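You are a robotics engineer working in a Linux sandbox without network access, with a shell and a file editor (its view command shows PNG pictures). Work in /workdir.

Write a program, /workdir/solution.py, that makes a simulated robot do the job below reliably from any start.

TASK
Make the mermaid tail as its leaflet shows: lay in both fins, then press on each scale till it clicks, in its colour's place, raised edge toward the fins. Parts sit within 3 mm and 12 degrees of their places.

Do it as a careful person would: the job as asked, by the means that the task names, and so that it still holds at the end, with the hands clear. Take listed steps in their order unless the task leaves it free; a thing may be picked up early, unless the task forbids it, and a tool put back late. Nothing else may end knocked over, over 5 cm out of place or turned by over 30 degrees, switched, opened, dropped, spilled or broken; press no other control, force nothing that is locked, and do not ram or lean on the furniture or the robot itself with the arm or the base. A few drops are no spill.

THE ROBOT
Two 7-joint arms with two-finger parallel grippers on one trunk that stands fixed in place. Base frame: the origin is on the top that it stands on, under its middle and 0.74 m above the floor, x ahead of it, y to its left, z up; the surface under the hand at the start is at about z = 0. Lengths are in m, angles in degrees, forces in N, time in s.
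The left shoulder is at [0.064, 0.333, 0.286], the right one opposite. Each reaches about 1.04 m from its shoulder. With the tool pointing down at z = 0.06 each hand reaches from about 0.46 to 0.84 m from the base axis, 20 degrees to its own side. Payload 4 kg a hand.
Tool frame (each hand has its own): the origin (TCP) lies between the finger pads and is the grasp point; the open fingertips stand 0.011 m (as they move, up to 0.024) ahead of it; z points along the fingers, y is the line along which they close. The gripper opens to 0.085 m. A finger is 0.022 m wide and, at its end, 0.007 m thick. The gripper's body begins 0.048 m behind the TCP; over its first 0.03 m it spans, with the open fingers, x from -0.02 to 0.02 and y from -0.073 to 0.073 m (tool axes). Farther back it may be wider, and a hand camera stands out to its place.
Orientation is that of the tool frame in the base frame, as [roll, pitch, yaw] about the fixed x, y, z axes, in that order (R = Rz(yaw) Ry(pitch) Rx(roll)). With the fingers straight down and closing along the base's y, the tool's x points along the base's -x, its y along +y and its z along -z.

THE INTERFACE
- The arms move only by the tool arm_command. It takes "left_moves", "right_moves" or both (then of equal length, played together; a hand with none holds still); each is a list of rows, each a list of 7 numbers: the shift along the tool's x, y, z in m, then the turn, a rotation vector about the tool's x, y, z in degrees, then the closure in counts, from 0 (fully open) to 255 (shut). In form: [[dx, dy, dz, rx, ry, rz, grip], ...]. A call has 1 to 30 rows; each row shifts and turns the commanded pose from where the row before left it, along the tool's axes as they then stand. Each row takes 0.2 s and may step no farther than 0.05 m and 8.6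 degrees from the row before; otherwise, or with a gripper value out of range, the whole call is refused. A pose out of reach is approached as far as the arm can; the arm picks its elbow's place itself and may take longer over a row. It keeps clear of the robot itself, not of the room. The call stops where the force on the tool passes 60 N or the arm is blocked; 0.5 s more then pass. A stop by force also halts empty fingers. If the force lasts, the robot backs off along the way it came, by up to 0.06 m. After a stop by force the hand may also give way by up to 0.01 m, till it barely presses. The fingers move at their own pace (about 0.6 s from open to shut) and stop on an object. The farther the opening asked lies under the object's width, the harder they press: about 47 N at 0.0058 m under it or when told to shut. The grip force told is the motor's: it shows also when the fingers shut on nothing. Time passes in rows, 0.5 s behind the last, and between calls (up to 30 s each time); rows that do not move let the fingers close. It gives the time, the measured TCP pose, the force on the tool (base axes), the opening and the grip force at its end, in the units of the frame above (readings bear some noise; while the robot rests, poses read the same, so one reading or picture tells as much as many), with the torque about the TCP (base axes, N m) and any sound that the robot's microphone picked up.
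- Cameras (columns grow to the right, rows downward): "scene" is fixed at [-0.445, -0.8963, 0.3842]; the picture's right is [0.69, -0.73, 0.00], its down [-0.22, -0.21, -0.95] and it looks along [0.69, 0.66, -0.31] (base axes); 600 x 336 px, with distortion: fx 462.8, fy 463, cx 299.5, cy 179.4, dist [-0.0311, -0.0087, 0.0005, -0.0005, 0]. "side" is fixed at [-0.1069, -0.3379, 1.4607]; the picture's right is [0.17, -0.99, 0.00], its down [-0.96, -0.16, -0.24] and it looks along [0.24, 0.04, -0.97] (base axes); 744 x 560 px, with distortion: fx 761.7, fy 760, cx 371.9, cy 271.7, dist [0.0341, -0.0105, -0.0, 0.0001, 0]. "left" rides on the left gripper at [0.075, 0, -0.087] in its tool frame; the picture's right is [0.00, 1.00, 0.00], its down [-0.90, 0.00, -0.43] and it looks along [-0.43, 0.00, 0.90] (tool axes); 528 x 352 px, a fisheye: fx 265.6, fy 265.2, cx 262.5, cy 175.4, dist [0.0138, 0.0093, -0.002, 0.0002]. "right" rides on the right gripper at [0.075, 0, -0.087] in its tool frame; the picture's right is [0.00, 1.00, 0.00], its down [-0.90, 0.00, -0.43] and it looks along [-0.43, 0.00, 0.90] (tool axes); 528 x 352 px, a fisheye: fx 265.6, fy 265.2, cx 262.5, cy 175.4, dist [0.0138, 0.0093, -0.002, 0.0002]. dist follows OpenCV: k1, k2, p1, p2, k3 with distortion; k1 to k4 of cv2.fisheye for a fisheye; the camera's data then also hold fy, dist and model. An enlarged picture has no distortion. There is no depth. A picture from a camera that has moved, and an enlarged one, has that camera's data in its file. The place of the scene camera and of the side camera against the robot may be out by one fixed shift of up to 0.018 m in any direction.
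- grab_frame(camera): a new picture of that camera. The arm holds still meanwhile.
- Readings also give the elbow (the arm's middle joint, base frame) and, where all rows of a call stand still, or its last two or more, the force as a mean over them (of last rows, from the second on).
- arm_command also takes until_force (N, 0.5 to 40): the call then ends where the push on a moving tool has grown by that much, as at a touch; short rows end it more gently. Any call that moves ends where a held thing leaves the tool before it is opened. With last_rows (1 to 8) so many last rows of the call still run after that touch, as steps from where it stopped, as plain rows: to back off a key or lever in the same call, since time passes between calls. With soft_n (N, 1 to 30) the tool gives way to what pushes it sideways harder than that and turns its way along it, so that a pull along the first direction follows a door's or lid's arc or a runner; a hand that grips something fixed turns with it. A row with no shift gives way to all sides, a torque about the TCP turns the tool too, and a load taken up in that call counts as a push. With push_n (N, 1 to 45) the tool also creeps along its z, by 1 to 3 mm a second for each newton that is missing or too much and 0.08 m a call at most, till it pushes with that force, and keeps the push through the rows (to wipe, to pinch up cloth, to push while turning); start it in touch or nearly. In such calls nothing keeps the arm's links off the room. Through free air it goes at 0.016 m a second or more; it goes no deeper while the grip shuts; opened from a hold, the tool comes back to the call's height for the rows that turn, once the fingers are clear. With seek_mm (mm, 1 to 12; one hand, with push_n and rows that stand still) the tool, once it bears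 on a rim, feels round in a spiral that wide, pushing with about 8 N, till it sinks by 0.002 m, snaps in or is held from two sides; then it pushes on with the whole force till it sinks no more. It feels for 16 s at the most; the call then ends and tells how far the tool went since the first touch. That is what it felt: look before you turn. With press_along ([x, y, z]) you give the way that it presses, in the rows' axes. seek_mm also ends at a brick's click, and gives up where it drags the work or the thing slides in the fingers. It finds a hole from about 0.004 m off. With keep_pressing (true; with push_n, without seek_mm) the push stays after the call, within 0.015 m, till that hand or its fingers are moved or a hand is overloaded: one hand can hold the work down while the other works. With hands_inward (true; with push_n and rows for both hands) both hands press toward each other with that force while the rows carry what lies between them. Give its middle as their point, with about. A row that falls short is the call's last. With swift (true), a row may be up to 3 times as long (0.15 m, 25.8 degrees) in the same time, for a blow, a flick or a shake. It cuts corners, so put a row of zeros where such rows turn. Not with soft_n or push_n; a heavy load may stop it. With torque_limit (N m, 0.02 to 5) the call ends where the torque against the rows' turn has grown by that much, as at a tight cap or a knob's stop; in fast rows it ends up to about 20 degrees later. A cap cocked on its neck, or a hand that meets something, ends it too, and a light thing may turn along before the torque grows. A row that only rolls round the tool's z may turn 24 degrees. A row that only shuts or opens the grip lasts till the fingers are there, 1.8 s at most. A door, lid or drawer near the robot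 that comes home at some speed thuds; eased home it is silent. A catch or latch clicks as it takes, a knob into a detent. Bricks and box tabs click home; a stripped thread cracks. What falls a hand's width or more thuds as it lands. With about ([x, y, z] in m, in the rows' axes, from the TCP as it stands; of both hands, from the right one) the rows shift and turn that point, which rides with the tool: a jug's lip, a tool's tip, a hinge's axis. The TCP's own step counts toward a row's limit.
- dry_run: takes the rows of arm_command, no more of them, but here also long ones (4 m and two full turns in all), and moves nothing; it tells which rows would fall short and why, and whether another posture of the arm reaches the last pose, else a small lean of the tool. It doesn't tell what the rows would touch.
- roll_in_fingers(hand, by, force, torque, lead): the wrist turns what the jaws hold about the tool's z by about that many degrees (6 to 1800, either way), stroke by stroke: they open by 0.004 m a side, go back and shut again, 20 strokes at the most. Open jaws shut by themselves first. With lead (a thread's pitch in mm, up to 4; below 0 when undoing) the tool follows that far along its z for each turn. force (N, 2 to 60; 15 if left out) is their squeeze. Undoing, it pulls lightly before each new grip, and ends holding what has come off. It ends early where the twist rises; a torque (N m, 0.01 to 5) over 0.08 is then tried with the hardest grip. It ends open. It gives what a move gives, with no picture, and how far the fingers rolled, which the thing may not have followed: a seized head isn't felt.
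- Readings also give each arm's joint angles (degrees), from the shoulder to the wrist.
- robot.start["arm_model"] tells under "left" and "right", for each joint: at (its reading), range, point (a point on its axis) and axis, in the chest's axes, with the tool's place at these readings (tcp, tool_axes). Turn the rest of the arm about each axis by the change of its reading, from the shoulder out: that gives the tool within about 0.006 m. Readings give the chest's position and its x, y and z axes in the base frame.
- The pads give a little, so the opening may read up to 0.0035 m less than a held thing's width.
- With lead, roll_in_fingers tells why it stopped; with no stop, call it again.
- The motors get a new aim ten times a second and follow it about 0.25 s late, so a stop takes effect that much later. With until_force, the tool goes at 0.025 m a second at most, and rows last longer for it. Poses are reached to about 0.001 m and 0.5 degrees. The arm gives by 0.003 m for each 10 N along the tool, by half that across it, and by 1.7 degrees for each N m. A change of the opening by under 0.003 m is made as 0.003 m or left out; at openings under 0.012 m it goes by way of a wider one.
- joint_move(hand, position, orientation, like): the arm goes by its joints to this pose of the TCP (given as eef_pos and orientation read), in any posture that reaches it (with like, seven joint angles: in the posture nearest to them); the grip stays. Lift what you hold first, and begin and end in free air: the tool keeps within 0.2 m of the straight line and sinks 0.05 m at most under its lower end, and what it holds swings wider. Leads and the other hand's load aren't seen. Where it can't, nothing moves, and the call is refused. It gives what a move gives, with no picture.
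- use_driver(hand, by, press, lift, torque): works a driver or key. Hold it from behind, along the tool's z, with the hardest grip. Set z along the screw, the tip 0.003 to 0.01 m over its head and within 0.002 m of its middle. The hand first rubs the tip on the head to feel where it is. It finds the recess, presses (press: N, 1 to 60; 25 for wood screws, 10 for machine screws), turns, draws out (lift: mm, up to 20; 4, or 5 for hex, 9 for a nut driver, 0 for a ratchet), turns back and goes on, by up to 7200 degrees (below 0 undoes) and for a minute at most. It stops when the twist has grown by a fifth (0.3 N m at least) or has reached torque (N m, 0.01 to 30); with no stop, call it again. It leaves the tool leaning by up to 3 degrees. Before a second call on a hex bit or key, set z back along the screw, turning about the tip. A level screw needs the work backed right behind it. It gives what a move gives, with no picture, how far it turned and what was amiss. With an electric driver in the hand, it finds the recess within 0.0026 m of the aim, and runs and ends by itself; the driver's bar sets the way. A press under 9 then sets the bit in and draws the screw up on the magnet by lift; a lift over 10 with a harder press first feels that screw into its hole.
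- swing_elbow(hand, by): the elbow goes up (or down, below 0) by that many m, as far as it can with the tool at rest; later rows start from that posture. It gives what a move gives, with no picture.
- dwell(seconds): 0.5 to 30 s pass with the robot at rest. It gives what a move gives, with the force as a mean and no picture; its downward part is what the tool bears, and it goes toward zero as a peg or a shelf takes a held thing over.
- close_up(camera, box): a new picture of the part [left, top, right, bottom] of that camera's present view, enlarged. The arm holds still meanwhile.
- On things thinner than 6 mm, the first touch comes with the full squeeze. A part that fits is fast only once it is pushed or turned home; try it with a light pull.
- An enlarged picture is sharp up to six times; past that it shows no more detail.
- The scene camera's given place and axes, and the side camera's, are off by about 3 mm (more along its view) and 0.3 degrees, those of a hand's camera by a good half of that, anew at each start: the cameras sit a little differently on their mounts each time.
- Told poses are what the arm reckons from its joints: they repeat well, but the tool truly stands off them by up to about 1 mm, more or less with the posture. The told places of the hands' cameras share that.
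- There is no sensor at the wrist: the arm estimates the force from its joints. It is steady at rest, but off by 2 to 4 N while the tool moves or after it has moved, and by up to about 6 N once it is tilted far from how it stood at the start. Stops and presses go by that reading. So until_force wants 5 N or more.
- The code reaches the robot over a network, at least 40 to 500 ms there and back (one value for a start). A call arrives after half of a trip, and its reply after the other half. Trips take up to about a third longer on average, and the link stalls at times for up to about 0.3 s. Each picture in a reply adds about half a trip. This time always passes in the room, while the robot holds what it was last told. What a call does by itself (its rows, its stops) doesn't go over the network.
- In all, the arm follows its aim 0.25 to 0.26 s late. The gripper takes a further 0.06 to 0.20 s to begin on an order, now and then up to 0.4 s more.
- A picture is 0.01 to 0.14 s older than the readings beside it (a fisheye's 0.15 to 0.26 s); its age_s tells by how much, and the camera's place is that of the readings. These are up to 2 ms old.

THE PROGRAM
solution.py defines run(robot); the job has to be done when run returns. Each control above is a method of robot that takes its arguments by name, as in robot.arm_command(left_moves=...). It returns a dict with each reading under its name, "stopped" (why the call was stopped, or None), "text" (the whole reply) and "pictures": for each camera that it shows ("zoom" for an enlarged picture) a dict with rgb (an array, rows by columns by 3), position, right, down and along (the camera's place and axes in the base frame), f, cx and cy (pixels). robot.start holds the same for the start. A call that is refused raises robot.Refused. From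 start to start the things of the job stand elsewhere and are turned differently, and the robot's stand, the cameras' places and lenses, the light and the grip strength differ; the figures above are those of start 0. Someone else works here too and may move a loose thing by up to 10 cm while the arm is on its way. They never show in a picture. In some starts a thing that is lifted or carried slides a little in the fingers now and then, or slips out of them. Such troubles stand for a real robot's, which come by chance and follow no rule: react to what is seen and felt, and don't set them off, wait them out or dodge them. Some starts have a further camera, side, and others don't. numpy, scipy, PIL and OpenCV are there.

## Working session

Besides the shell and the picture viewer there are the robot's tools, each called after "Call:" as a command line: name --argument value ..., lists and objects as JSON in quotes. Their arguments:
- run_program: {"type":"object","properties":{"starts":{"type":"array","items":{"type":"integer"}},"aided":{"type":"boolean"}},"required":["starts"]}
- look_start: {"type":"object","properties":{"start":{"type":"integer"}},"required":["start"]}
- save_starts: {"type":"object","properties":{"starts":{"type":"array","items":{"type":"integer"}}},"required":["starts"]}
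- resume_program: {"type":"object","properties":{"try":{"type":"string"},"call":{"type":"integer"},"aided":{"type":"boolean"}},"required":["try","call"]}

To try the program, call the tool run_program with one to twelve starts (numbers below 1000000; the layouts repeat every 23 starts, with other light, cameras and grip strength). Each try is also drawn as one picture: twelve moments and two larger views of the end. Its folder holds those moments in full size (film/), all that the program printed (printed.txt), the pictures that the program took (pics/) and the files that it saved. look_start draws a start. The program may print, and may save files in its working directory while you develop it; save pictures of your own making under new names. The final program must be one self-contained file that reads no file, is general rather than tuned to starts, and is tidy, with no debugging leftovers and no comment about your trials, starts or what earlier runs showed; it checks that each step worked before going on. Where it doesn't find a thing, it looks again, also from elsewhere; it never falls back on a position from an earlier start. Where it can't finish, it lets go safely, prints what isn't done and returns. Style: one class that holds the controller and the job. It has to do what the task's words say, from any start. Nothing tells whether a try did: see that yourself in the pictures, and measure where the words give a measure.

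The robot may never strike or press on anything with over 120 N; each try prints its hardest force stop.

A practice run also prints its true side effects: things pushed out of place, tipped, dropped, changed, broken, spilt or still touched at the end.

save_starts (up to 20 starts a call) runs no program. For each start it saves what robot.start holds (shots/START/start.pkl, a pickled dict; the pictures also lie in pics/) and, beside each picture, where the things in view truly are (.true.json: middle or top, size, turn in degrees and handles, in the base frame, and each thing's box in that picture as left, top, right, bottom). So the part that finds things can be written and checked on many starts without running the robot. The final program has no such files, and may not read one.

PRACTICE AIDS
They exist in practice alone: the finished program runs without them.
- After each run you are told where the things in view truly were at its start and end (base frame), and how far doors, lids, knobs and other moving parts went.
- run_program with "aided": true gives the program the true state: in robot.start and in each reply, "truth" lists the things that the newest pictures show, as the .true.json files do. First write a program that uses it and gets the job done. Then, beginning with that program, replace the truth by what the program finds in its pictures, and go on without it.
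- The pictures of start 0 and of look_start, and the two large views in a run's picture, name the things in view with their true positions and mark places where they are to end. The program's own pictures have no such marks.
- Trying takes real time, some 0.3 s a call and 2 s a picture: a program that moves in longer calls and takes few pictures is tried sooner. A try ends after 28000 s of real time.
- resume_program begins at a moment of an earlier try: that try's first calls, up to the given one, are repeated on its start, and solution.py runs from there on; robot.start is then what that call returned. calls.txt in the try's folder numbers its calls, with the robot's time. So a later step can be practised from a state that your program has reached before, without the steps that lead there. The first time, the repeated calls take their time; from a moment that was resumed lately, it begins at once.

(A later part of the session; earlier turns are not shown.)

```bash
cd /workdir && sed -n 1,420p solution.py
```

```text
"""Builds the mermaid tail: lays both fins into the form, then presses on the scales row by row.

Lengths are in metres, angles in degrees, poses are 4 x 4 matrices in the base frame.
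"""
from types import SimpleNamespace as Record

import cv2
import numpy as np
from scipy import ndimage
from scipy.optimize import least_squares
from scipy.spatial.transform import Rotation

# ---------------------------------------------------------------------------------------- Poses

inv = np.linalg.inv


def length(vectors):
    return np.linalg.norm(vectors, axis=-1)


def unit(vectors):
    return vectors / (length(vectors)[..., None] + 1e-12)


def turn(axis, degrees):
    """Turns about a coordinate axis."""
    angle = np.radians(np.asarray(degrees, float))
    i, j = {"x": (1, 2), "y": (2, 0), "z": (0, 1)}[axis]
    T = np.tile(np.eye(4), angle.shape + (1, 1))
    T[..., i, i] = T[..., j, j] = np.cos(angle)
    T[..., j, i] = np.sin(angle)
    T[..., i, j] = -np.sin(angle)
    return T


def shift(x=0.0, y=0.0, z=0.0):
    offset = np.stack(np.broadcast_arrays(x, y, z), -1)
    T = np.tile(np.eye(4), offset.shape[:-1] + (1, 1))
    T[..., :3, 3] = offset
    return T


def pose(axes, origin):
    T = shift(*np.moveaxis(np.asarray(origin, float), -1, 0))
    T[..., :3, :3] = axes
    return T


def nudge(step):
    """The pose change for a shift and a rotation vector (radians), given as six numbers."""
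    return pose(Rotation.from_rotvec(step[..., 3:]).as_matrix(), step[..., :3])


def place(T, points):
    return points @ np.swapaxes(T[..., :3, :3], -1, -2) + T[..., None, :3, 3]


def origin(T):
    return T[..., :3, 3]


def heading(T):
    return np.degrees(np.arctan2(T[..., 1, 0], T[..., 0, 0]))


def angle_between(a, b):
    return np.degrees(np.arccos(np.clip((unit(a) * unit(b)).sum(-1), -1, 1)))


def every(*values):
    """All combinations of the values, as one flat array for each."""
    return [grid.ravel() for grid in np.meshgrid(*values, indexing="ij")]


def level(points, z):
    return np.c_[points[:, :2], np.full(len(points), z)]


def balls(centres, radius=0.0):
    """Obstacles are rows of x, y, z and radius."""
    return np.c_[centres, np.full(len(centres), radius)]


def placed_balls(T, obstacles):
    return np.c_[place(T, obstacles[:, :3]), obstacles[:, 3]]


def apart(a, b):
    """The level distance between points."""
    return length(a[..., :2] - b[..., :2])


UP = np.array([0.0, 0.0, 1.0])
DOWN = turn("y", 180)
NOTHING = np.zeros((0, 4))


# ------------------------------------------------------------------------------------ The robot

HANDS = ("left", "right")
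SWIVELS = np.array([0.0, -15, 15, -35, 35])
ARM_RADIUS = 0.055
TRAVEL_HEIGHT = 0.11
MOST_SLANT = 62
GRAZE = 0.0025  # the fingers may brush a flat top, so it counts as this much lower
# The camera pole between the arms, as balls (x, y, z, radius): foot, neck, shaft and bracket.
POLE = np.r_[[[0, 0, 0, 0.053], [0, 0, 0.02, 0.053], [0, 0, 0.06, 0.04]],
             np.linspace([-0.015, 0, 0.13, 0.03], [-0.07, 0, 0.4, 0.03], 8),
             np.c_[tuple(every(np.linspace(-0.04, 0.062, 7), [-0.015, 0.015], [0.1], [0.019]))]]


def arm_geometry(model, chest):
    """The arm's links when it stands straight up, unwound from the told model."""
    T, points, signs = np.eye(4), [], []
    for point, axis, angle in zip(np.array(model["point"]), np.array(model["axis"]), model["at"]):
        points.append(place(T, point)[0])
        signs.append(np.sign((T[:3, :3] @ axis).sum()))
        back = Rotation.from_rotvec(-unit(axis) * angle, degrees=True).as_matrix()
        T = T @ pose(back, point - back @ point)
    tcp = place(T, np.array(model["tcp"]))[0]
    shoulder = np.array([*points[0][:2], points[1][2]])
    return Record(shoulder=shoulder + chest, signs=np.array(signs), range=np.array(model["range"]),
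                  offset=points[2][1] - shoulder[1], jog=points[5][1] - points[2][1],
                  upper=points[3][2] - points[1][2], fore=points[5][2] - points[3][2], hand=tcp[2] - points[5][2])


def forward(arm, joints):
    """Elbow, wrist and tool pose at these joint angles."""
    a = np.moveaxis(joints * arm.signs, -1, 0)
    elbow = (shift(*arm.shoulder) @ turn("z", a[0]) @ turn("y", a[1]) @ shift(y=arm.offset) @ turn("z", a[2])
             @ shift(0, arm.jog, arm.upper) @ turn("y", a[3]))
    wrist = elbow @ shift(z=arm.fore) @ turn("z", a[4]) @ turn("y", a[5])
    return origin(elbow), origin(wrist), wrist @ turn("z", a[6] + 180) @ shift(z=arm.hand)


def postures(arm, tools):
    """Elbow-up joint angles for each tool pose and each swivel of the upper arm; NaN where there are none."""
    to = (origin(tools) - tools[..., :3, 2] * arm.hand - arm.shoulder)[..., None, :]
    a3 = np.radians(SWIVELS) + 0 * to[..., 0]
    c3, s3 = np.cos(a3), np.sin(a3)
    rest = arm.offset ** 2 + arm.jog ** 2 + arm.upper ** 2 + arm.fore ** 2 + 2 * arm.offset * arm.jog * c3
    by_cos, by_sin = 2 * arm.upper * arm.fore, 2 * arm.offset * arm.fore * s3
    with np.errstate(invalid="ignore"):
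        a4 = np.arctan2(by_sin, by_cos) + np.arccos(((to ** 2).sum(-1) - rest) / np.hypot(by_cos, by_sin))
        ux = c3 * arm.fore * np.sin(a4) - s3 * arm.jog
        uy = s3 * arm.fore * np.sin(a4) + c3 * arm.jog + arm.offset
        uz = arm.upper + arm.fore * np.cos(a4)
        a2 = np.arccos(to[..., 2] / np.hypot(ux, uz)) - np.arctan2(ux, uz)
    a1 = np.arctan2(to[..., 1], to[..., 0]) - np.arctan2(uy, np.cos(a2) * ux + np.sin(a2) * uz)
    a1, a2, a3, a4 = np.degrees([a1, a2, a3, a4])
    forearm = turn("z", a1) @ turn("y", a2) @ turn("z", a3) @ turn("y", a4)
    M = np.swapaxes(forearm[..., :3, :3], -1, -2) @ tools[..., None, :3, :3]
    a5, a6, a7 = np.degrees([np.arctan2(M[..., 1, 2], M[..., 0, 2]), np.arccos(np.clip(M[..., 2, 2], -1, 1)),
                             np.arctan2(-M[..., 2, 1], M[..., 2, 0])])
    return (np.stack([a1, a2, a3, a4, a5, a6, a7], -1) * arm.signs + 180) % 360 - 180


def strain(arm, joints):
    """How awkward postures are: near a stop, a stretched elbow, a straight wrist or the pole; infinite beyond."""
    outward = joints[..., 0] * arm.signs[0] * np.sign(arm.shoulder[1])
    room = np.minimum(joints - arm.range[:, 0], arm.range[:, 1] - joints).min(-1)
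    room = np.min([room, np.abs(joints[..., 3]) - 15, np.abs(joints[..., 5]) - 8, 125 - outward, 103 + outward], 0)
    return np.where(room > 2.5, 3 * np.maximum(15 - room, 0) + 0.4 * np.abs(joints[..., 2]), np.inf)


def backed_off(tools):
    """The tool poses drawn back along the fingers up to the height for travel."""
    rise = np.maximum(TRAVEL_HEIGHT - tools[..., 2, 3], 0.04)
    return tools @ shift(z=-rise / np.maximum(-tools[..., 2, 2], 0.3))


def approaches(arm, tools):
    """For each tool pose, the cost of coming down to it and the joint angles to begin from."""
    low, high = postures(arm, tools), postures(arm, backed_off(tools))
    slant = angle_between(tools[:, :3, 2], -UP)[:, None]
    cost = (strain(arm, low) + strain(arm, high)) / 2 + np.maximum(slant - 20, 0)
    cost = np.where((np.abs(low - high).max(-1) < 60) & (slant < MOST_SLANT), cost, np.inf)
    return cost.min(1), high[np.arange(len(tools)), cost.argmin(1)]


def arm_balls(arm, joints):
    """Balls that cover an arm from its foot to its gripper's body."""
    elbow, wrist, tool = forward(arm, joints)
    knots = [arm.shoulder * [1, 1, 0], arm.shoulder, elbow, wrist, place(tool, -0.12 * UP)[0]]
    return balls(np.concatenate([np.linspace(a, b, 12) for a, b in zip(knots, knots[1:])]), ARM_RADIUS)


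def fingertip(width):
    """How far the fingertips stand ahead of the TCP at this opening."""
    return np.sqrt(0.0571 ** 2 - (width / 2 - 0.0055) ** 2) - 0.0328


def hand_boxes(width):
    """Lower and upper corners of boxes that cover the half of a hand toward its +y, in the tool frame."""
    tip, gap = fingertip(width), width / 2
    return np.array([[[-0.011, gap, tip - 0.04], [0.011, gap + 0.0068, tip]],
                     [[-0.011, gap, tip - 0.04], [0.011, gap + 0.0135, tip - 0.0065]],
                     [[-0.02, gap, -0.09], [0.02, gap + 0.032, tip - 0.036]],
                     [[-0.02, -0.01, -0.09], [0.02, 0.05, -0.048]],
                     [[-0.055, -0.01, -0.17], [0.1, 0.05, -0.08]],
                     [[-0.047, -0.01, -0.3], [0.047, 0.047, -0.17]]])


def box_corners(boxes):
    return boxes[:, np.array(every([0, 1], [0, 1], [0, 1])).T, [0, 1, 2]]


def clearance(tools, width, obstacles):
    """The least gap between the hand at each tool pose and the table or the balls."""
    boxes = hand_boxes(width)
    corners = box_corners(boxes).reshape(-1, 3)
    gaps = place(tools, np.r_[corners, corners * [1, -1, 1]])[..., 2].min(-1) + GRAZE
    points = place(inv(tools), obstacles[:, :3]).astype(np.float32)
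    points[..., 1] = np.abs(points[..., 1])
    for low, high in boxes.astype(np.float32):
        outside = np.maximum(low - points, points - high)
        distance = length(np.maximum(outside, 0)) + np.minimum(outside.max(-1), 0) - obstacles[:, 3]
        gaps = np.minimum(gaps, distance.min(-1, initial=np.inf))
    return gaps


# ------------------------------------------------------------------------------------ The things

# The leaflet's rows of scales, from the fins on.
PATTERN = [["purple"],
           ["white", "white"],
           ["white", "pink", "white"],
           ["purple", "pink", "pink", "purple"],
           ["pink", "white", "pink"],
           ["purple", "pink", "pink", "purple"]]


def slab(outline, top, bottom, spacing, straight=0.0):
    """A flat shape: evenly spaced points on the top edge of an anticlockwise outline, their tangents, and its top.

    Sides shorter than `straight` only stand for rounded corners and get no points.
    """
    sides = np.roll(outline, -1, 0) - outline
    ends = np.cumsum(length(sides))
    along = np.arange(spacing / 2, ends[-1], spacing)
    i = np.searchsorted(ends, along)
    rim = outline[i] + sides[i] - unit(sides[i]) * (ends[i] - along)[:, None]
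    keep = length(sides[i]) > straight
    grid = np.c_[tuple(every(*map(np.arange, outline.min(0), outline.max(0), [spacing] * 2)))]
    inside = [cv2.pointPolygonTest(outline.astype(np.float32), tuple(point), True) > spacing / 3 for point in grid]
    return Record(outline=outline, top=top, bottom=bottom, rim=level(rim[keep], top), face=level(grid[inside], top),
                  tangents=level(unit(sides[i[keep]]), 0), edge=level(rim, top))


def hull_points(shape, T):
    return place(T, np.r_[level(shape.outline, shape.top), level(shape.outline, shape.bottom)])


def rectangle(x0, x1, y0, y1):
    return np.array([[x0, y0], [x1, y0], [x1, y1], [x0, y1]])


def grasp_set(grips, height, bites, sides):
    """Tool poses in a part's frame that pinch its rim, leaning by various angles about the closing line.

    A grip is the closing direction, the middle's x, the width, a cost, and whether it serves to put the part in.
    A bite is how far the fingertips reach past the rim's middle; from a shallow one the rim may slip.
    A leaning finger takes the rim with its lower corner. A side is 0 for the top and 180 for the underside.
    """
    leans = [0, -8, 8, -16, 16, -26, 26, -36, 36, -46, 46, -56, 56]
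    side, i, flip, lean, bite = every(sides, range(len(grips)), [0, 180], leans, bites)
    closing, x, width, cost, direct = np.array(grips, float)[i].T
    corner = np.minimum(np.abs(lean) * 0.0003, 0.0095 - bite)
    depth = bite + (0.011 - corner) * np.sin(np.radians(np.abs(lean))) / 2
    tools = (turn("x", side) @ shift(x, 0, height) @ turn("z", closing + flip - 90) @ DOWN @ turn("y", lean)
             @ shift(corner * np.sign(lean), 0, bite - fingertip(width)))
    return Record(tools=tools, width=width, direct=(direct > 0) & (np.abs(lean) < 40) & (side == 0),
                  cost=cost + 1.5 * np.abs(lean) + 60000 * np.maximum(max(bites) - depth, 0))


def tilt(degrees, toward):
    return turn("z", toward) @ turn("y", degrees) @ turn("z", -toward)


def scale_shape():
    """A scale's plate, with x toward its round, raised edge; the hub stands under it."""
    arc = np.radians(np.linspace(-115, 115, 60))
    disc = np.c_[0.003 + 0.022 * np.cos(arc), 0.022 * np.sin(arc)]
    shape = slab(np.r_[disc, [[-0.02495, 0.0069], [-0.02495, -0.0069]]], 0.0025, -0.0025, 0.0037)
    shape.rest, shape.overturned = shift(z=0.0111) @ turn("y", -14), shift(z=0.005) @ turn("x", 180)
    shape.seated, shape.perched = 0.0014, 0.0055  # how far above its place it rests around the peg, and on top of it
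    hub = place(inv(shape.rest), level(disc[::6] * 0.25, 0))
    shape.solid = balls(np.r_[shape.face + 0.001 * UP, shape.edge, shape.edge - 0.005 * UP, hub])
    sideways = [(closing, 0.003, 0.0435, 30 + abs(closing - 90), False) for closing in range(60, 121, 15)]
    shape.grasps = grasp_set([(0, 0, 0.05, 0, True)] + sideways, 0, [0.002, 0.003, 0.0042], [0, 180])
    # Ways to put it down, each with its cost. Let go on its rim, it falls over on to its hub.
    shape.stances = [(0, shape.rest), (60, shift(z=0.002) @ shape.rest)]
    for cost, degrees, lift in ((300, 30, 0), (400, 72, 0), (420, 76, 0), (440, 72, 0.006), (460, 76, 0.006)):
        shape.stances += [(cost, shift(z=lift - place(T, shape.solid[:, :3])[:, 2].min()) @ T)
                          for T in tilt(degrees, np.arange(0, 360, 90))]
    shape.stances.append((900, shape.overturned))
    return shape


def fin_shape():
    """A fin, with x toward its pointed end."""
    arc = np.radians(np.arange(0, 360, 3))
    shape = slab(np.c_[0.0497 * np.cos(arc), 0.023 * np.sin(arc) * (1 - 0.24 * np.cos(arc))], 0.009, 0, 0.0043)
    shape.rest = np.eye(4)
    shape.seated, shape.perched = 0.0002, 0.003  # how far above its place it rests within the ring, and on top of it
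    shape.solid = balls(np.r_[shape.face + 0.002 * UP, shape.edge])
    grips = [(90, -0.01, 0.047, 0, True), (90, -0.02, 0.046, 40, True), (90, 0.002, 0.046, 40, True)]
    shape.grasps = grasp_set(grips, 0.006, [0.002], [0])
    shape.stances = [(0, shape.rest), (60, shift(z=0.005))]
    return shape


def form_shape():
    """The form, with x toward the fins, and the places on it in the order in which they are filled."""
    half = np.array([[-162, 89], [-160, 95.5], [-153, 98.5], [-63, 100.2], [-50, 98], [-38, 92], [53, 34], [82, 79],
                     [89.5, 87], [101, 90.8], [149, 97.2], [157, 94.5], [157.8, 86], [128.8, 0]]) / 1000
    shape = slab(np.r_[half, half[-2::-1] * [1, -1]][::-1], 0.014, 0, 0.004, straight=0.02)
    shape.places = [Record(name=f"fin {n}", kind="fin", foot=shift(0.1051, 0.05 * side, shape.top) @ turn("z", 42 * side))
                    for n, side in ((1, 1), (2, -1))]
    for row, colours in enumerate(PATTERN):
        for n, colour in enumerate(colours):
            foot = shift(0.04 - 0.034 * row, (n - (len(colours) - 1) / 2) * 0.047, shape.top)
            shape.places.append(Record(name=f"{colour} scale {n + 1} of row {row + 1}", kind=colour, foot=foot))
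    rings = [place(spot.foot, level(FIN.edge * 1.06, 0.003)) for spot in shape.places[:2]]
    pegs = np.array([origin(spot.foot) + 0.003 * UP for spot in shape.places[2:]])
    shape.solid = np.r_[balls(np.concatenate([shape.face, shape.edge] + rings) - GRAZE * UP), balls(pegs, 0.003)]
    return shape


def board_shape():
    shape = slab(rectangle(-0.104, 0.104, -0.104, 0.104), 0.012, 0, 0.004)
    pins = np.c_[tuple(every([-0.075, 0, 0.075], [-0.075, 0, 0.075], [0.0145]))]
    shape.solid = np.r_[balls(np.r_[shape.face, shape.edge] - GRAZE * UP), balls(pins, 0.003)]
    return shape


def leaflet_shape():
    """The leaning leaflet, from the middle of its lower edge, with x toward its back and the wall behind it."""
    face = place(turn("y", -60), level(np.c_[tuple(every(np.linspace(0, 0.3, 26), np.linspace(-0.21, 0.21, 36)))], 0))
    wall = np.c_[tuple(every([0.25], np.arange(-1, 1, 0.05), np.arange(0, 0.6, 0.05)))]
    foot = np.c_[tuple(every(np.arange(0, 0.17, 0.015), [-0.21, 0.21], [0]))]
    return Record(solid=np.r_[balls(np.r_[face, foot], 0.006), balls(wall, 0.04)], hull=np.r_[face, foot])


SCALE, FIN = scale_shape(), fin_shape()
FORM, BOARD, LEAFLET = form_shape(), board_shape(), leaflet_shape()
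SHAPES = {"fin": FIN, "pink": SCALE, "purple": SCALE, "white": SCALE}
COLOURS = {"fin": "pink", "pink": "pink", "purple": "purple", "white": "pale"}


def foot_of(part):
    """The pose of a part's underside, which is level when it stands as it should."""
    return part.pose @ inv(SHAPES[part.kind].rest)


def solid_of(part):
    return placed_balls(part.pose, SHAPES[part.kind].solid)


def covers(upper, lower):
    """Whether the one part would be caught if the other were lifted straight up."""
    if apart(origin(upper.pose), origin(lower.pose)) > 0.1 or upper is lower:
        return False
    a, b = solid_of(upper)[:, None], solid_of(lower)[None]
    near = apart(a, b) < 0.0025
    return near.sum() > 2 and (a[..., 2] - b[..., 2])[near].mean() > 0


# ------------------------------------------------------------------------------------- Pictures

# Shades of each material against the table's grey: log red/green, log blue/green, log brightness.
SHADES = {
    "table": [(0, 0, -0.9), (0, 0, -0.6), (0, 0, -0.3), (0, 0, 0)],
    "white": [(0.04, -0.02, 0.36), (0.04, -0.02, 0.6)],
    "pink": [(0.34, 0.09, 0.25), (0.19, 0.05, 0.35), (0.45, 0.12, -0.1), (0.24, 0.07, -0.3)],
    "purple": [(0.33, 0.36, 0.03), (0.17, 0.19, 0.3), (0.45, 0.5, -0.35), (0.58, 0.68, -0.55), (0.2, 0.22, -0.4)],
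    "teal": [(-0.13, -0.03, 0.3), (-0.16, -0.04, 0), (-0.3, -0.04, -0.3)],
    "wood": [(0.2, -0.36, 0.2), (0.16, -0.25, 0.3), (0.25, -0.45, -0.3)],
    "other": [(0.85, 0.9, -0.3), (1.2, 1.3, -0.6)],
}
MATERIALS = list(SHADES)
SLACK = 0.0004  # how far the arm's errors commonly shift one view against another


def tones(rgb):
    red, green, blue = np.moveaxis(np.log(rgb.astype(np.float32) + 6), -1, 0)
    return np.stack([red - green, blue - green, (red + green + blue) / 3], -1)


def project(view, points):
    seen = place(inv(view.camera), points)
    return seen[..., :2] / np.maximum(seen[..., 2:], 1e-3) * view.f + view.centre


def read(layer, pixels):
    """A layer's values at an array of pixel places; NaN outside it."""
    rows = pixels.reshape(len(pixels), -1, 2).astype(np.float32)
    values = cv2.remap(layer, rows, None, cv2.INTER_LINEAR, borderValue=(np.nan,) * 4)
    return values.reshape(pixels.shape[:-1] + layer.shape[2:])


def paint(view, layer, points, value, margin):
    """Fills the convex hull of the points in a layer of the view, with a margin in pixels."""
    ahead = points[place(inv(view.camera), points)[:, 2] > 0.005]
    if len(ahead) > 2:
        hull = cv2.convexHull(np.clip(project(view, ahead), -2e4, 2e4).astype(np.int32))
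        cv2.fillConvexPoly(layer, hull, value)
        cv2.polylines(layer, [hull], True, value, 2 * margin + 1)


def hide(view, points, margin=2):
    paint(view, view.hidden, points, 1, margin)


def classify(view, grey):
    """Gives the view its colour contrasts and, for each material, how likely each pixel shows it."""
    tone = tones(cv2.GaussianBlur(view.rgb, (0, 0), 0.8)) - grey.astype(np.float32)
    neutral = length(tone[..., :2]) < 0.1
    light = np.where(neutral & (view.hidden == 0), tone[..., 2], 0)
```

```bash
cd /workdir && sed -n 420,800p solution.py
```

```text
    light = np.where(neutral & (view.hidden == 0), tone[..., 2], 0)
    shrink = 15 * view.distance / (0.11 * view.f)
    light = np.clip(light * 100 + 128, 0, 255).astype(np.uint8)
    small = cv2.resize(light, None, fx=shrink, fy=shrink, interpolation=cv2.INTER_AREA)
    glare = (cv2.resize(cv2.medianBlur(small, 15), light.shape[::-1]).astype(np.float32) - 128) / 100
    tone[..., 2] -= glare * neutral
    weights = np.array([22, 22, 8], np.float32)
    far = np.array([np.min([(((tone - np.float32(shade)) * weights) ** 2).sum(-1) for shade in shades], 0)
                    for shades in SHADES.values()])
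    odds = np.exp((far.min(0) - far) / 2)
    view.likely = dict(zip(MATERIALS, odds / odds.sum(0)))
    warmth = np.clip((tone[..., 0] - tone[..., 1] - 0.06) / 0.05, 0, 1)  # white in the shade is a warm grey
    view.likely["pale"] = view.likely["white"] + warmth * view.likely["table"]
    mix = np.array([[1, 1, 1], [5, -5, 0], [0, -5, 5]], np.float32) / 3
    view.contrast = cv2.GaussianBlur(view.rgb.astype(np.float32), (0, 0), 0.5) @ mix.T / np.float32(np.exp(grey[2]))


def layers(view, material):
    """The view's contrasts and how likely it shows the material or a highlight on it."""
    stack = np.dstack([view.contrast, view.likely[material] + view.likely["white"] * (material in ("pink", "purple"))])
    stack[view.hidden > 0] = np.nan
    return stack


def find_edges(shape, poses, view, stack, reach):
    """Searches across each rim point's edge. Gives the directions searched, the offsets found and their strengths.

    Where the shape's side is in sight, its top and bottom edges are matched together.
    """
    eye = place(inv(poses), origin(view.camera)[None])
    facing, thickness = np.sign(eye[..., 2:]), (shape.top - shape.bottom) * UP
    rim = shape.rim - (facing < 0) * thickness
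    across = facing * unit(np.cross(shape.tangents, eye - rim))
    side_seen = (np.cross(shape.tangents, UP) * (eye - rim)).sum(-1, keepdims=True) > 0
    steps = np.arange(-8, 9, dtype=np.float32) / 6
    strength, likely = 0, []
    for points in (rim, rim - facing * side_seen * thickness):
        middle, end = (project(view, place(poses, points + across * k)).astype(np.float32)[..., None, :] for k in (0, reach))
        profile = read(stack, middle + (end - middle) * steps[:, None])
        change = profile[..., 3:-1, :3] - profile[..., 1:-3, :3]
        change = np.sqrt(np.einsum("...k,...k", change, change))
        strength = strength + change / (change + 0.2) / 2
        likely.append(profile[..., 3])
    inside, outside = (likely[0][..., :-4] + likely[0][..., 1:-3]) / 2, (likely[1][..., 4:] + likely[1][..., 3:-1]) / 2
    merit = strength * (0.3 + 0.7 * inside) * (1 - 0.6 * outside) * (1 - 0.25 * steps[2:-2] ** 2)
    seen = np.isfinite(merit[..., 4:9]).all(-1)
    merit = np.nan_to_num(merit)
    best = merit[..., 1:-1].argmax(-1)[..., None] + 1
    before, peak, after = (np.take_along_axis(merit, best + k, -1)[..., 0] for k in (-1, 0, 1))
    between = np.clip((after - before) / (2 * (2 * peak - before - after).clip(1e-6)), -1, 1)
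    offsets = (best[..., 0] - 6 + between) * reach / 6
    return across, offsets, np.where(seen, peak, np.nan)


def fit(shape, poses, views, material, reaches, spread):
    """Fits a shape to its edges in the views from each of the poses.

    `spread` tells how far off the poses may be, in their own axes (three shifts, three turns in radians).
    The result holds for the first view; the arm's errors may shift the others sideways against it, by their slack.
    """
    stacks, count = [layers(view, material) for view in views], len(views)
    sideways = np.array([view.camera[:3, :2] for view in views])
    prior = 1 / np.r_[spread, np.repeat([1e-6] + [view.slack for view in views[1:]], 2)] ** 2
    drift = np.zeros((len(poses), len(prior)))
    for reach in reaches:
        shifts = np.einsum("vik,pvk->vip", sideways, drift[:, 6:].reshape(-1, count, 2))
        found = [find_edges(shape, shift(*by) @ poses, view, stack, reach) for by, view, stack in zip(shifts, views, stacks)]
        across, offsets, strength = (np.concatenate(part, 1) for part in zip(*found))
        by_view = (across @ np.swapaxes(poses[:, :3, :3], 1, 2)).reshape(len(poses), count, -1, 3) @ sideways
        by_view = (by_view[:, :, :, None] * np.eye(count)[:, None, :, None]).reshape(len(poses), -1, 2 * count)
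        slopes = np.concatenate([across, np.cross(np.tile(shape.rim, (count, 1)), across), by_view], -1)
        trust = np.minimum(np.nan_to_num(strength) / 0.3, 1) ** 2 / (0.3 * reach) ** 2
        misses = offsets
        for tolerance in (1.0, 0.5, 0.25, 0.2):
            weighted = np.swapaxes(slopes, 1, 2) * (trust / (1 + (misses / (tolerance * reach)) ** 2))[:, None]
            step = np.linalg.solve(weighted @ slopes + np.diag(prior),
                                   weighted @ offsets[..., None] - (prior * drift)[..., None])
            misses = offsets - (slopes @ step)[..., 0]
        poses, drift = poses @ nudge(step[:, :6, 0]), drift + step[..., 0]
    seen = np.isfinite(strength)
    support = np.minimum(np.nan_to_num(strength) / 0.1, 1) / (1 + (misses / (0.4 * reach)) ** 4)
    return Record(poses=poses, support=support.sum(1) / np.maximum(seen.sum(1), 1), seen=seen.mean(1),
                  across=across, misses=misses, strength=strength)


def shows(views, material, points):
    """For each view, how likely it shows the material at the points; NaN where it does not see them."""
    return np.array([read(np.where(view.hidden > 0, np.float32(np.nan), view.likely[material]), project(view, points))
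                     for view in views])


def mean_seen(values, axis, weights=1.0):
    weights = np.isfinite(values) * weights
    return (np.nan_to_num(values) * weights).sum(axis) / np.maximum(weights.sum(axis), 1e-9)


def inner_points(shape):
    return np.concatenate([shape.rim[::2] * [k, k, 1] for k in (0.85, 0.65, 0.35)])


def judge(kind, poses, views, reaches, spread=(0.02,) * 3 + (0.6,) * 3):
    """Fits a kind of part from each pose. Gives the poses and their scores, best first, without doubles."""
    shape = SHAPES[kind]
    result = fit(shape, poses, views, COLOURS[kind], reaches, spread)
    poses = result.poses
    colour = shows(views, COLOURS[kind], place(poses, inner_points(shape)))
    facing = np.abs(unit(place(inv(poses), np.array([origin(view.camera) for view in views])))[..., 2])
    in_sight = (result.seen > 0.25) & ((np.isfinite(colour).mean(2) * facing.T).mean(0) > 0.15)
    scores = result.support * np.minimum(mean_seen(colour, (0, 2)) / 0.8, 1) * np.minimum(0.4 + result.seen, 1)
    scores *= in_sight & (hull_points(shape, poses)[..., 2].min(-1) > -0.004)
    marks = place(poses, shape.rim[::10])
    kept = []
    for i in np.argsort(-scores):
        if not kept or length(marks[kept] - marks[i]).max(-1).min() > 0.004:
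            kept.append(i)
    return poses[kept], scores[kept]


def guesses(kind, views, centre, radius, tipped):
    """Poses from which to search for a kind of part, tipped by so much, wherever its colour shows within the radius."""
    blur, least = {0: (3.5, 0.7), 38: (2, 0.6), 75: (1.5, 0.5)}[tipped]
    x, y = np.meshgrid(*[np.arange(-radius - 0.02, radius + 0.02, 0.002)] * 2)
    grid = np.stack([x, y, 0 * x], -1) + centre + 0.008 * (tipped > 45) * UP
    cover = cv2.GaussianBlur(mean_seen(shows(views, COLOURS[kind], grid), 0), (0, 0), blur)
    cover[np.hypot(x, y) > radius] = 0
    seeds = []
    while cover.max() > least and len(seeds) < 25:
        seeds.append(grid.reshape(-1, 3)[cover.argmax()])
        cover[length(grid - seeds[-1]) < (0.016 if kind == "fin" else 0.011)] = 0
    if kind == "fin":
        rests = shift(z=-0.012)[None]
    else:
        rests = tilt(tipped, np.arange(0, 360, 72)) if tipped else turn("y", -14)[None]
    seed, yaw, rest = every(range(len(seeds)), np.arange(0, 360, 36), range(len(rests)))
    return shift(*np.array(seeds)[seed].T) @ turn("z", yaw) @ rests[rest] if seeds else np.zeros((0, 4, 4))


def hole_contrast(T, views):
    """How much darker than the ring around it the hole in a scale's hub looks, if it lay at this pose."""
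    foot, circle = T @ inv(SCALE.rest), turn("z", np.arange(0, 360, 45))[:, :3, 0]
    centres = foot @ shift(*every(*[np.linspace(-0.002, 0.002, 7)] * 2))
    contrasts = []
    for view in views:
        if angle_between(origin(view.camera) - origin(foot), -foot[:3, 2]) < 65:
            hole, ring = (read(view.contrast[..., 0], project(view, place(centres, circle * r))) for r in (0.001, 0.004))
            contrasts.append(np.nan_to_num(1 - hole.mean(1) / (ring.min(1) + 0.01)).max())
    return np.mean(contrasts or 0)


def right_way_up(T, views):
    """A scale's outline is the same from both sides; its hub tells them apart."""
    upright, inverted = sorted([T, T @ turn("x", 180)], key=lambda option: -option[2, 2])
    sunk = (upright @ inv(SCALE.rest))[2, 3] < -0.003
    return inverted if sunk or hole_contrast(inverted, views) > 0.17 else upright


def find_parts(views, centre, radius, expected, fixed):
    """The fins and scales within the radius, but for the fixed ones.

    The clearest is taken first and hidden, so that it does not count against what lies under it.
    """
    views = [Record(**{**vars(view), "hidden": view.hidden.copy()}) for view in views]
    parts = []
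    for tipped, least, slack in ((0, 0.8, SLACK), (38, 0.68, SLACK), (75, 0.75, SLACK), (0, 0.8, 3 * SLACK)):
        views[-1].slack, hopes = slack, {}
        for kind in SHAPES:
            poses = guesses(kind, views, centre, radius, tipped)
            if len(poses):
                poses = judge(kind, poses, views, [0.009, 0.007, 0.005])[0]
            poses = np.array([*poses[:20 + len(poses) // 5], *(part.pose for part in expected if part.kind == kind)])
            if len(poses):
                hopes[kind] = judge(kind, poses, views, [0.005, 0.004, 0.003, 0.002])[0][:25]
        while hopes:
            judged = {kind: judge(kind, poses, views, [0.002]) for kind, poses in hopes.items()}
            kind = max(judged, key=lambda name: judged[name][1][0])
            T, score = (values[0] for values in judge(kind, judged[kind][0][:1], views, [0.002, 0.0015]))
            if score < least:
                break
            parts.append(Record(kind=kind, pose=T if kind == "fin" else right_way_up(T, views), score=score))
            for view in views:
                hide(view, hull_points(SHAPES[kind], T))
            hopes = {kind: poses[scores > 0.3] for kind, (poses, scores) in judged.items() if scores[0] > 0.3}
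        for view in views:
            for part in fixed:
                hide(view, hull_points(SHAPES[part.kind], part.pose))
    parts = [part for part in parts if part.pose[2, 3] < 0.065 and (part.kind != "fin" or part.pose[2, 2] > 0.2)]
    return [part for n, part in enumerate(parts) if not any(same_place(part, other) for other in fixed + parts[:n])]


def same_place(a, b, within=0.012):
    return a.kind == b.kind and length(origin(a.pose) - origin(b.pose)) < within


CELL = 0.004
CELLS = np.stack(np.meshgrid(np.arange(0, 0.85, CELL), np.arange(-1, 1, CELL), [0.013], indexing="ij"), -1)[:, :, 0]


def from_above(views, material):
    """How likely the material lies at each cell of the table, trusting steep views most."""
    steepness = np.array([unit(origin(view.camera) - CELLS)[..., 2] ** 8 for view in views])
    return mean_seen(shows(views, material, CELLS), 0, steepness)


def table_grey(sightings):
    """The tone in which a camera shows the table: the commonest hue around the points that its views aim at."""
    seen = np.concatenate([read(np.where(view.hidden[..., None], np.float32(np.nan), tones(cv2.blur(view.rgb, (3, 3)))),
                                project(view, CELLS))[apart(CELLS, point) < 0.25] for view, point in sightings])
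    seen = seen[np.isfinite(seen[:, 2])]
    grey = np.median(seen, 0)
    for within in (0.13, 0.08, 0.05):
        grey = np.median(seen[length(seen[:, :2] - grey[:2]) < within], 0)
    return grey


def table_top(views):
    """Which cells lie on the table: those within the outline of the largest grey area."""
    grey = ndimage.binary_opening(from_above(views, "table") - from_above(views, "pale") > 0.5, np.ones((5, 5)))
    areas, _ = ndimage.label(grey)
    largest = areas == np.bincount(areas[grey], minlength=1).argmax()
    outline = cv2.convexHull(cv2.findNonZero(largest.astype(np.uint8)))
    return cv2.fillConvexPoly(np.zeros(grey.shape, np.uint8), outline, 1) > 0


def match(layer, inside, outside, headings):
    """The level pose at which the layer is most present at the inside points and absent at each outside set."""
    middle = int(max(length(points[:, :2]).max() for points in outside) / CELL) + 2
    best = Record(score=-np.inf)
    for angle in headings:
        kernel = np.zeros((2 * middle + 1,) * 2, np.float32)
        for points, weight in [(inside, 1)] + [(points, -1 / len(outside)) for points in outside]:
            np.add.at(kernel, tuple(np.round(place(turn("z", angle), points)[:, :2] / CELL).astype(int).T + middle),
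                      weight / len(points))
        scores = cv2.filter2D(layer.astype(np.float32), -1, kernel, borderType=cv2.BORDER_CONSTANT)
        if scores.max() > best.score:
            best = Record(score=scores.max(), pose=shift(*CELLS.reshape(-1, 3)[scores.argmax(), :2]) @ turn("z", angle))
    return best


def locate(shape, material, views, layer, headings):
    """The pose of a large flat thing that lies on the table, or None."""
    outward = np.cross(shape.tangents, UP)
    found = match(layer, shape.face[::3], [shape.rim + outward * 0.012], headings)
    if found.score > 0.45:
        result = fit(shape, found.pose[None], views, material, [0.014, 0.008, 0.005, 0.004],
                     [0.02, 0.02, 1e-5, 1e-5, 1e-5, 0.1])
        if result.support[0] > 0.5:
            return result.poses[0]
    return None


def locate_leaflet(views):
    """The leaflet's lower edge: a white band of its length, with the table before it and beside it."""
    def band(xs, ys):
        return level(np.c_[tuple(every(xs, ys))], 0)

    along, beside = np.linspace(-0.2, 0.2, 80), [-0.235, -0.225, -0.215, 0.215, 0.225, 0.235]
    found = match(from_above(views, "white"), band([0.004, 0.008, 0.012], along),
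                  [band([-0.004, -0.008], along), band([0.004, 0.008, 0.012], beside)], np.arange(-30, 31))
    return found.pose @ shift(0.005) if found.score > 0.25 else None


def calibrate(views, form, mount):
    """Refines the camera's mount on the tool and the form's pose, so that all views agree on the form's outline."""
    told = mount
    for reach in (0.008, 0.004, 0.003):
        sightings, supports = [], []
        for view in views:
            view.camera = view.tool @ mount
            result = fit(FORM, form[None], [view], "teal", [reach] * 2, [0.004] * 3 + [0.01] * 3)
            good = (np.nan_to_num(result.strength[0]) > 0.1) & (np.abs(result.misses[0]) < 0.4 * reach)
            rim, across, T = FORM.rim[good], result.across[0][good], inv(view.camera) @ result.poses[0]
            supports.append(result.support[0])
            sightings.append((view.tool, rim, across @ T[:3, :3].T, place(T, rim + across * result.misses[0][good, None])))

        def changed(x):
            return form @ shift(x[0], x[1]) @ turn("z", x[2]), mount @ nudge(x[3:])

        def misses(x):
            new_form, new_mount = changed(x)
            edges = [((place(inv(tool @ new_mount) @ new_form, rim) - seen) * across).sum(-1) / 0.003
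                     for tool, rim, across, seen in sightings]
            off = inv(told) @ new_mount
            return np.concatenate(edges + [origin(off) / 0.003, Rotation.from_matrix(off[:3, :3]).as_rotvec() / 0.004])

        form, mount = changed(least_squares(misses, np.zeros(9), x_scale="jac").x)
    return (form, mount) if min(supports) > 0.8 else None


# -------------------------------------------------------------------------------------- The job

OPEN = 0.085
ROOM = 0.01  # how much wider than a part the fingers open
LEAST_GAP = 0.0015
RELAY_COST = 400
STRAY = ("pink", "purple", "pale", "other")


class MermaidTail:
    """Drives both arms, keeps track of what lies where, and fills the form's places in turn."""

    def __init__(self, robot):
        self.robot, self.state = robot, robot.start
        chest = np.array(self.state["chest position"])
        self.arms = {hand: arm_geometry(self.state["arm_model"][hand], chest) for hand in HANDS}
        self.lens = {hand: self.state["pictures"][hand] for hand in HANDS}
        self.raised = dict.fromkeys(HANDS, 0.0)  # how much higher than told each hand truly stands
        self.mount = {}
        for hand, lens in self.lens.items():
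            axes = Rotation.from_matrix(np.c_[lens["right"], lens["down"], lens["along"]]).as_matrix()
            self.mount[hand] = inv(self.tool(hand)) @ pose(axes, lens["position"])
        self.aim = {hand: self.tool(hand) for hand in HANDS}
        self.opening = dict.fromkeys(HANDS, OPEN)
        self.grey, self.parked, self.clicked = {}, set(), False
        self.form, self.boards, self.leaflet = None, [], shift(0.5)
        self.stray = np.zeros(CELLS.shape[:2], int)  # 1 + index into STRAY where something unexplained shows
        self.loose, self.laid, self.held = [], [], None
        self.mishaps, self.rested = [], []  # hands and tool poses of failed attempts; points where parts were set aside
        self.top = np.zeros(CELLS.shape[:2], bool)
        self.workspace = None  # the outline of the area in which things were found to lie

    # ------------------------------------------------------------------------------ Moving

    def tool(self, hand):
        axes = Rotation.from_euler("xyz", self.state[hand + "_orientation"], degrees=True).as_matrix()
        return pose(axes, self.raised[hand] * UP + self.state[hand + "_eef_pos"])

    def joints(self, hand):
        return np.array(self.state[hand + "_joint angles"])

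    def call(self, control, **arguments):
        """Runs a control and listens for a click. Tells whether it ran to its end."""
        self.state = control(**arguments)
        sounds = [line for line in self.state["text"].splitlines() if line.startswith("heard")]
        self.clicked |= any("snap" in line or "click" in line for line in sounds)
        return not self.state["stopped"]

    def move(self, hand, *legs, **options):
        """Moves straight through the legs, each a pose and a row length. Tells whether it got to the end."""
        closure = round(np.clip((0.0852 - self.opening[hand]) / 0.000334, 0, 255))
        rows = []
        for goal, step in legs:
            change = inv(self.aim[hand]) @ goal
            spin = Rotation.from_matrix(change[:3, :3]).as_rotvec()
            count = int(max(length(origin(change)) / step, np.degrees(length(spin)) / 6)) + 1
            for axes in Rotation.from_rotvec(np.outer(np.arange(count) / count, spin)).as_matrix():
                rows.append(np.r_[origin(change) @ axes / count, np.degrees(spin / count)].tolist() + [closure])
            self.aim[hand] = goal
        for first in range(0, len(rows), 30):
            if not self.call(self.robot.arm_command, **{hand + "_moves": rows[first:first + 30]}, **options):
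                self.aim[hand] = self.tool(hand)
                return False
        return True

    def set_opening(self, hand, width):
        if width != self.opening[hand]:
            self.opening[hand] = width
            self.move(hand, (self.aim[hand], 1))

    def back_off(self, hand, lift=0.0):
        """Lifts the hand straight up by so much, then draws it back along the fingers."""
        start = self.aim[hand]
        return self.move(hand, (shift(z=lift) @ start, 0.005), (backed_off(start), 0.015))

    def landmarks(self, hand):
        """The tall obstacles for a hand."""
        other = HANDS[hand == "left"]
        return np.r_[POLE, placed_balls(self.leaflet, LEAFLET.solid), arm_balls(self.arms[other], self.joints(other)),
                     arm_balls(self.arms[hand], self.joints(hand))[:12]]

    def route(self, hand, goal, refused):
        """Postures that lead to the goal clear of everything and by none of the refused legs; None if there are none.

        Where the direct way is barred, the arm swings toward the front or draws in, at either end.
        """
        arm, start = self.arms[hand], self.joints(hand)
        drawn_in = postures(arm, shift(arm.shoulder[0] + 0.33, arm.shoulder[1], 0.24) @ DOWN)[0]

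        def detours(joints):
            swung = joints[0] - np.clip(joints[0], -25, 25)
            return [[], [np.r_[joints[0], drawn_in[1:6], joints[6]]], [np.r_[swung, joints[1:]]],
                    [np.r_[swung, drawn_in[1:6], joints[6]]]]
```

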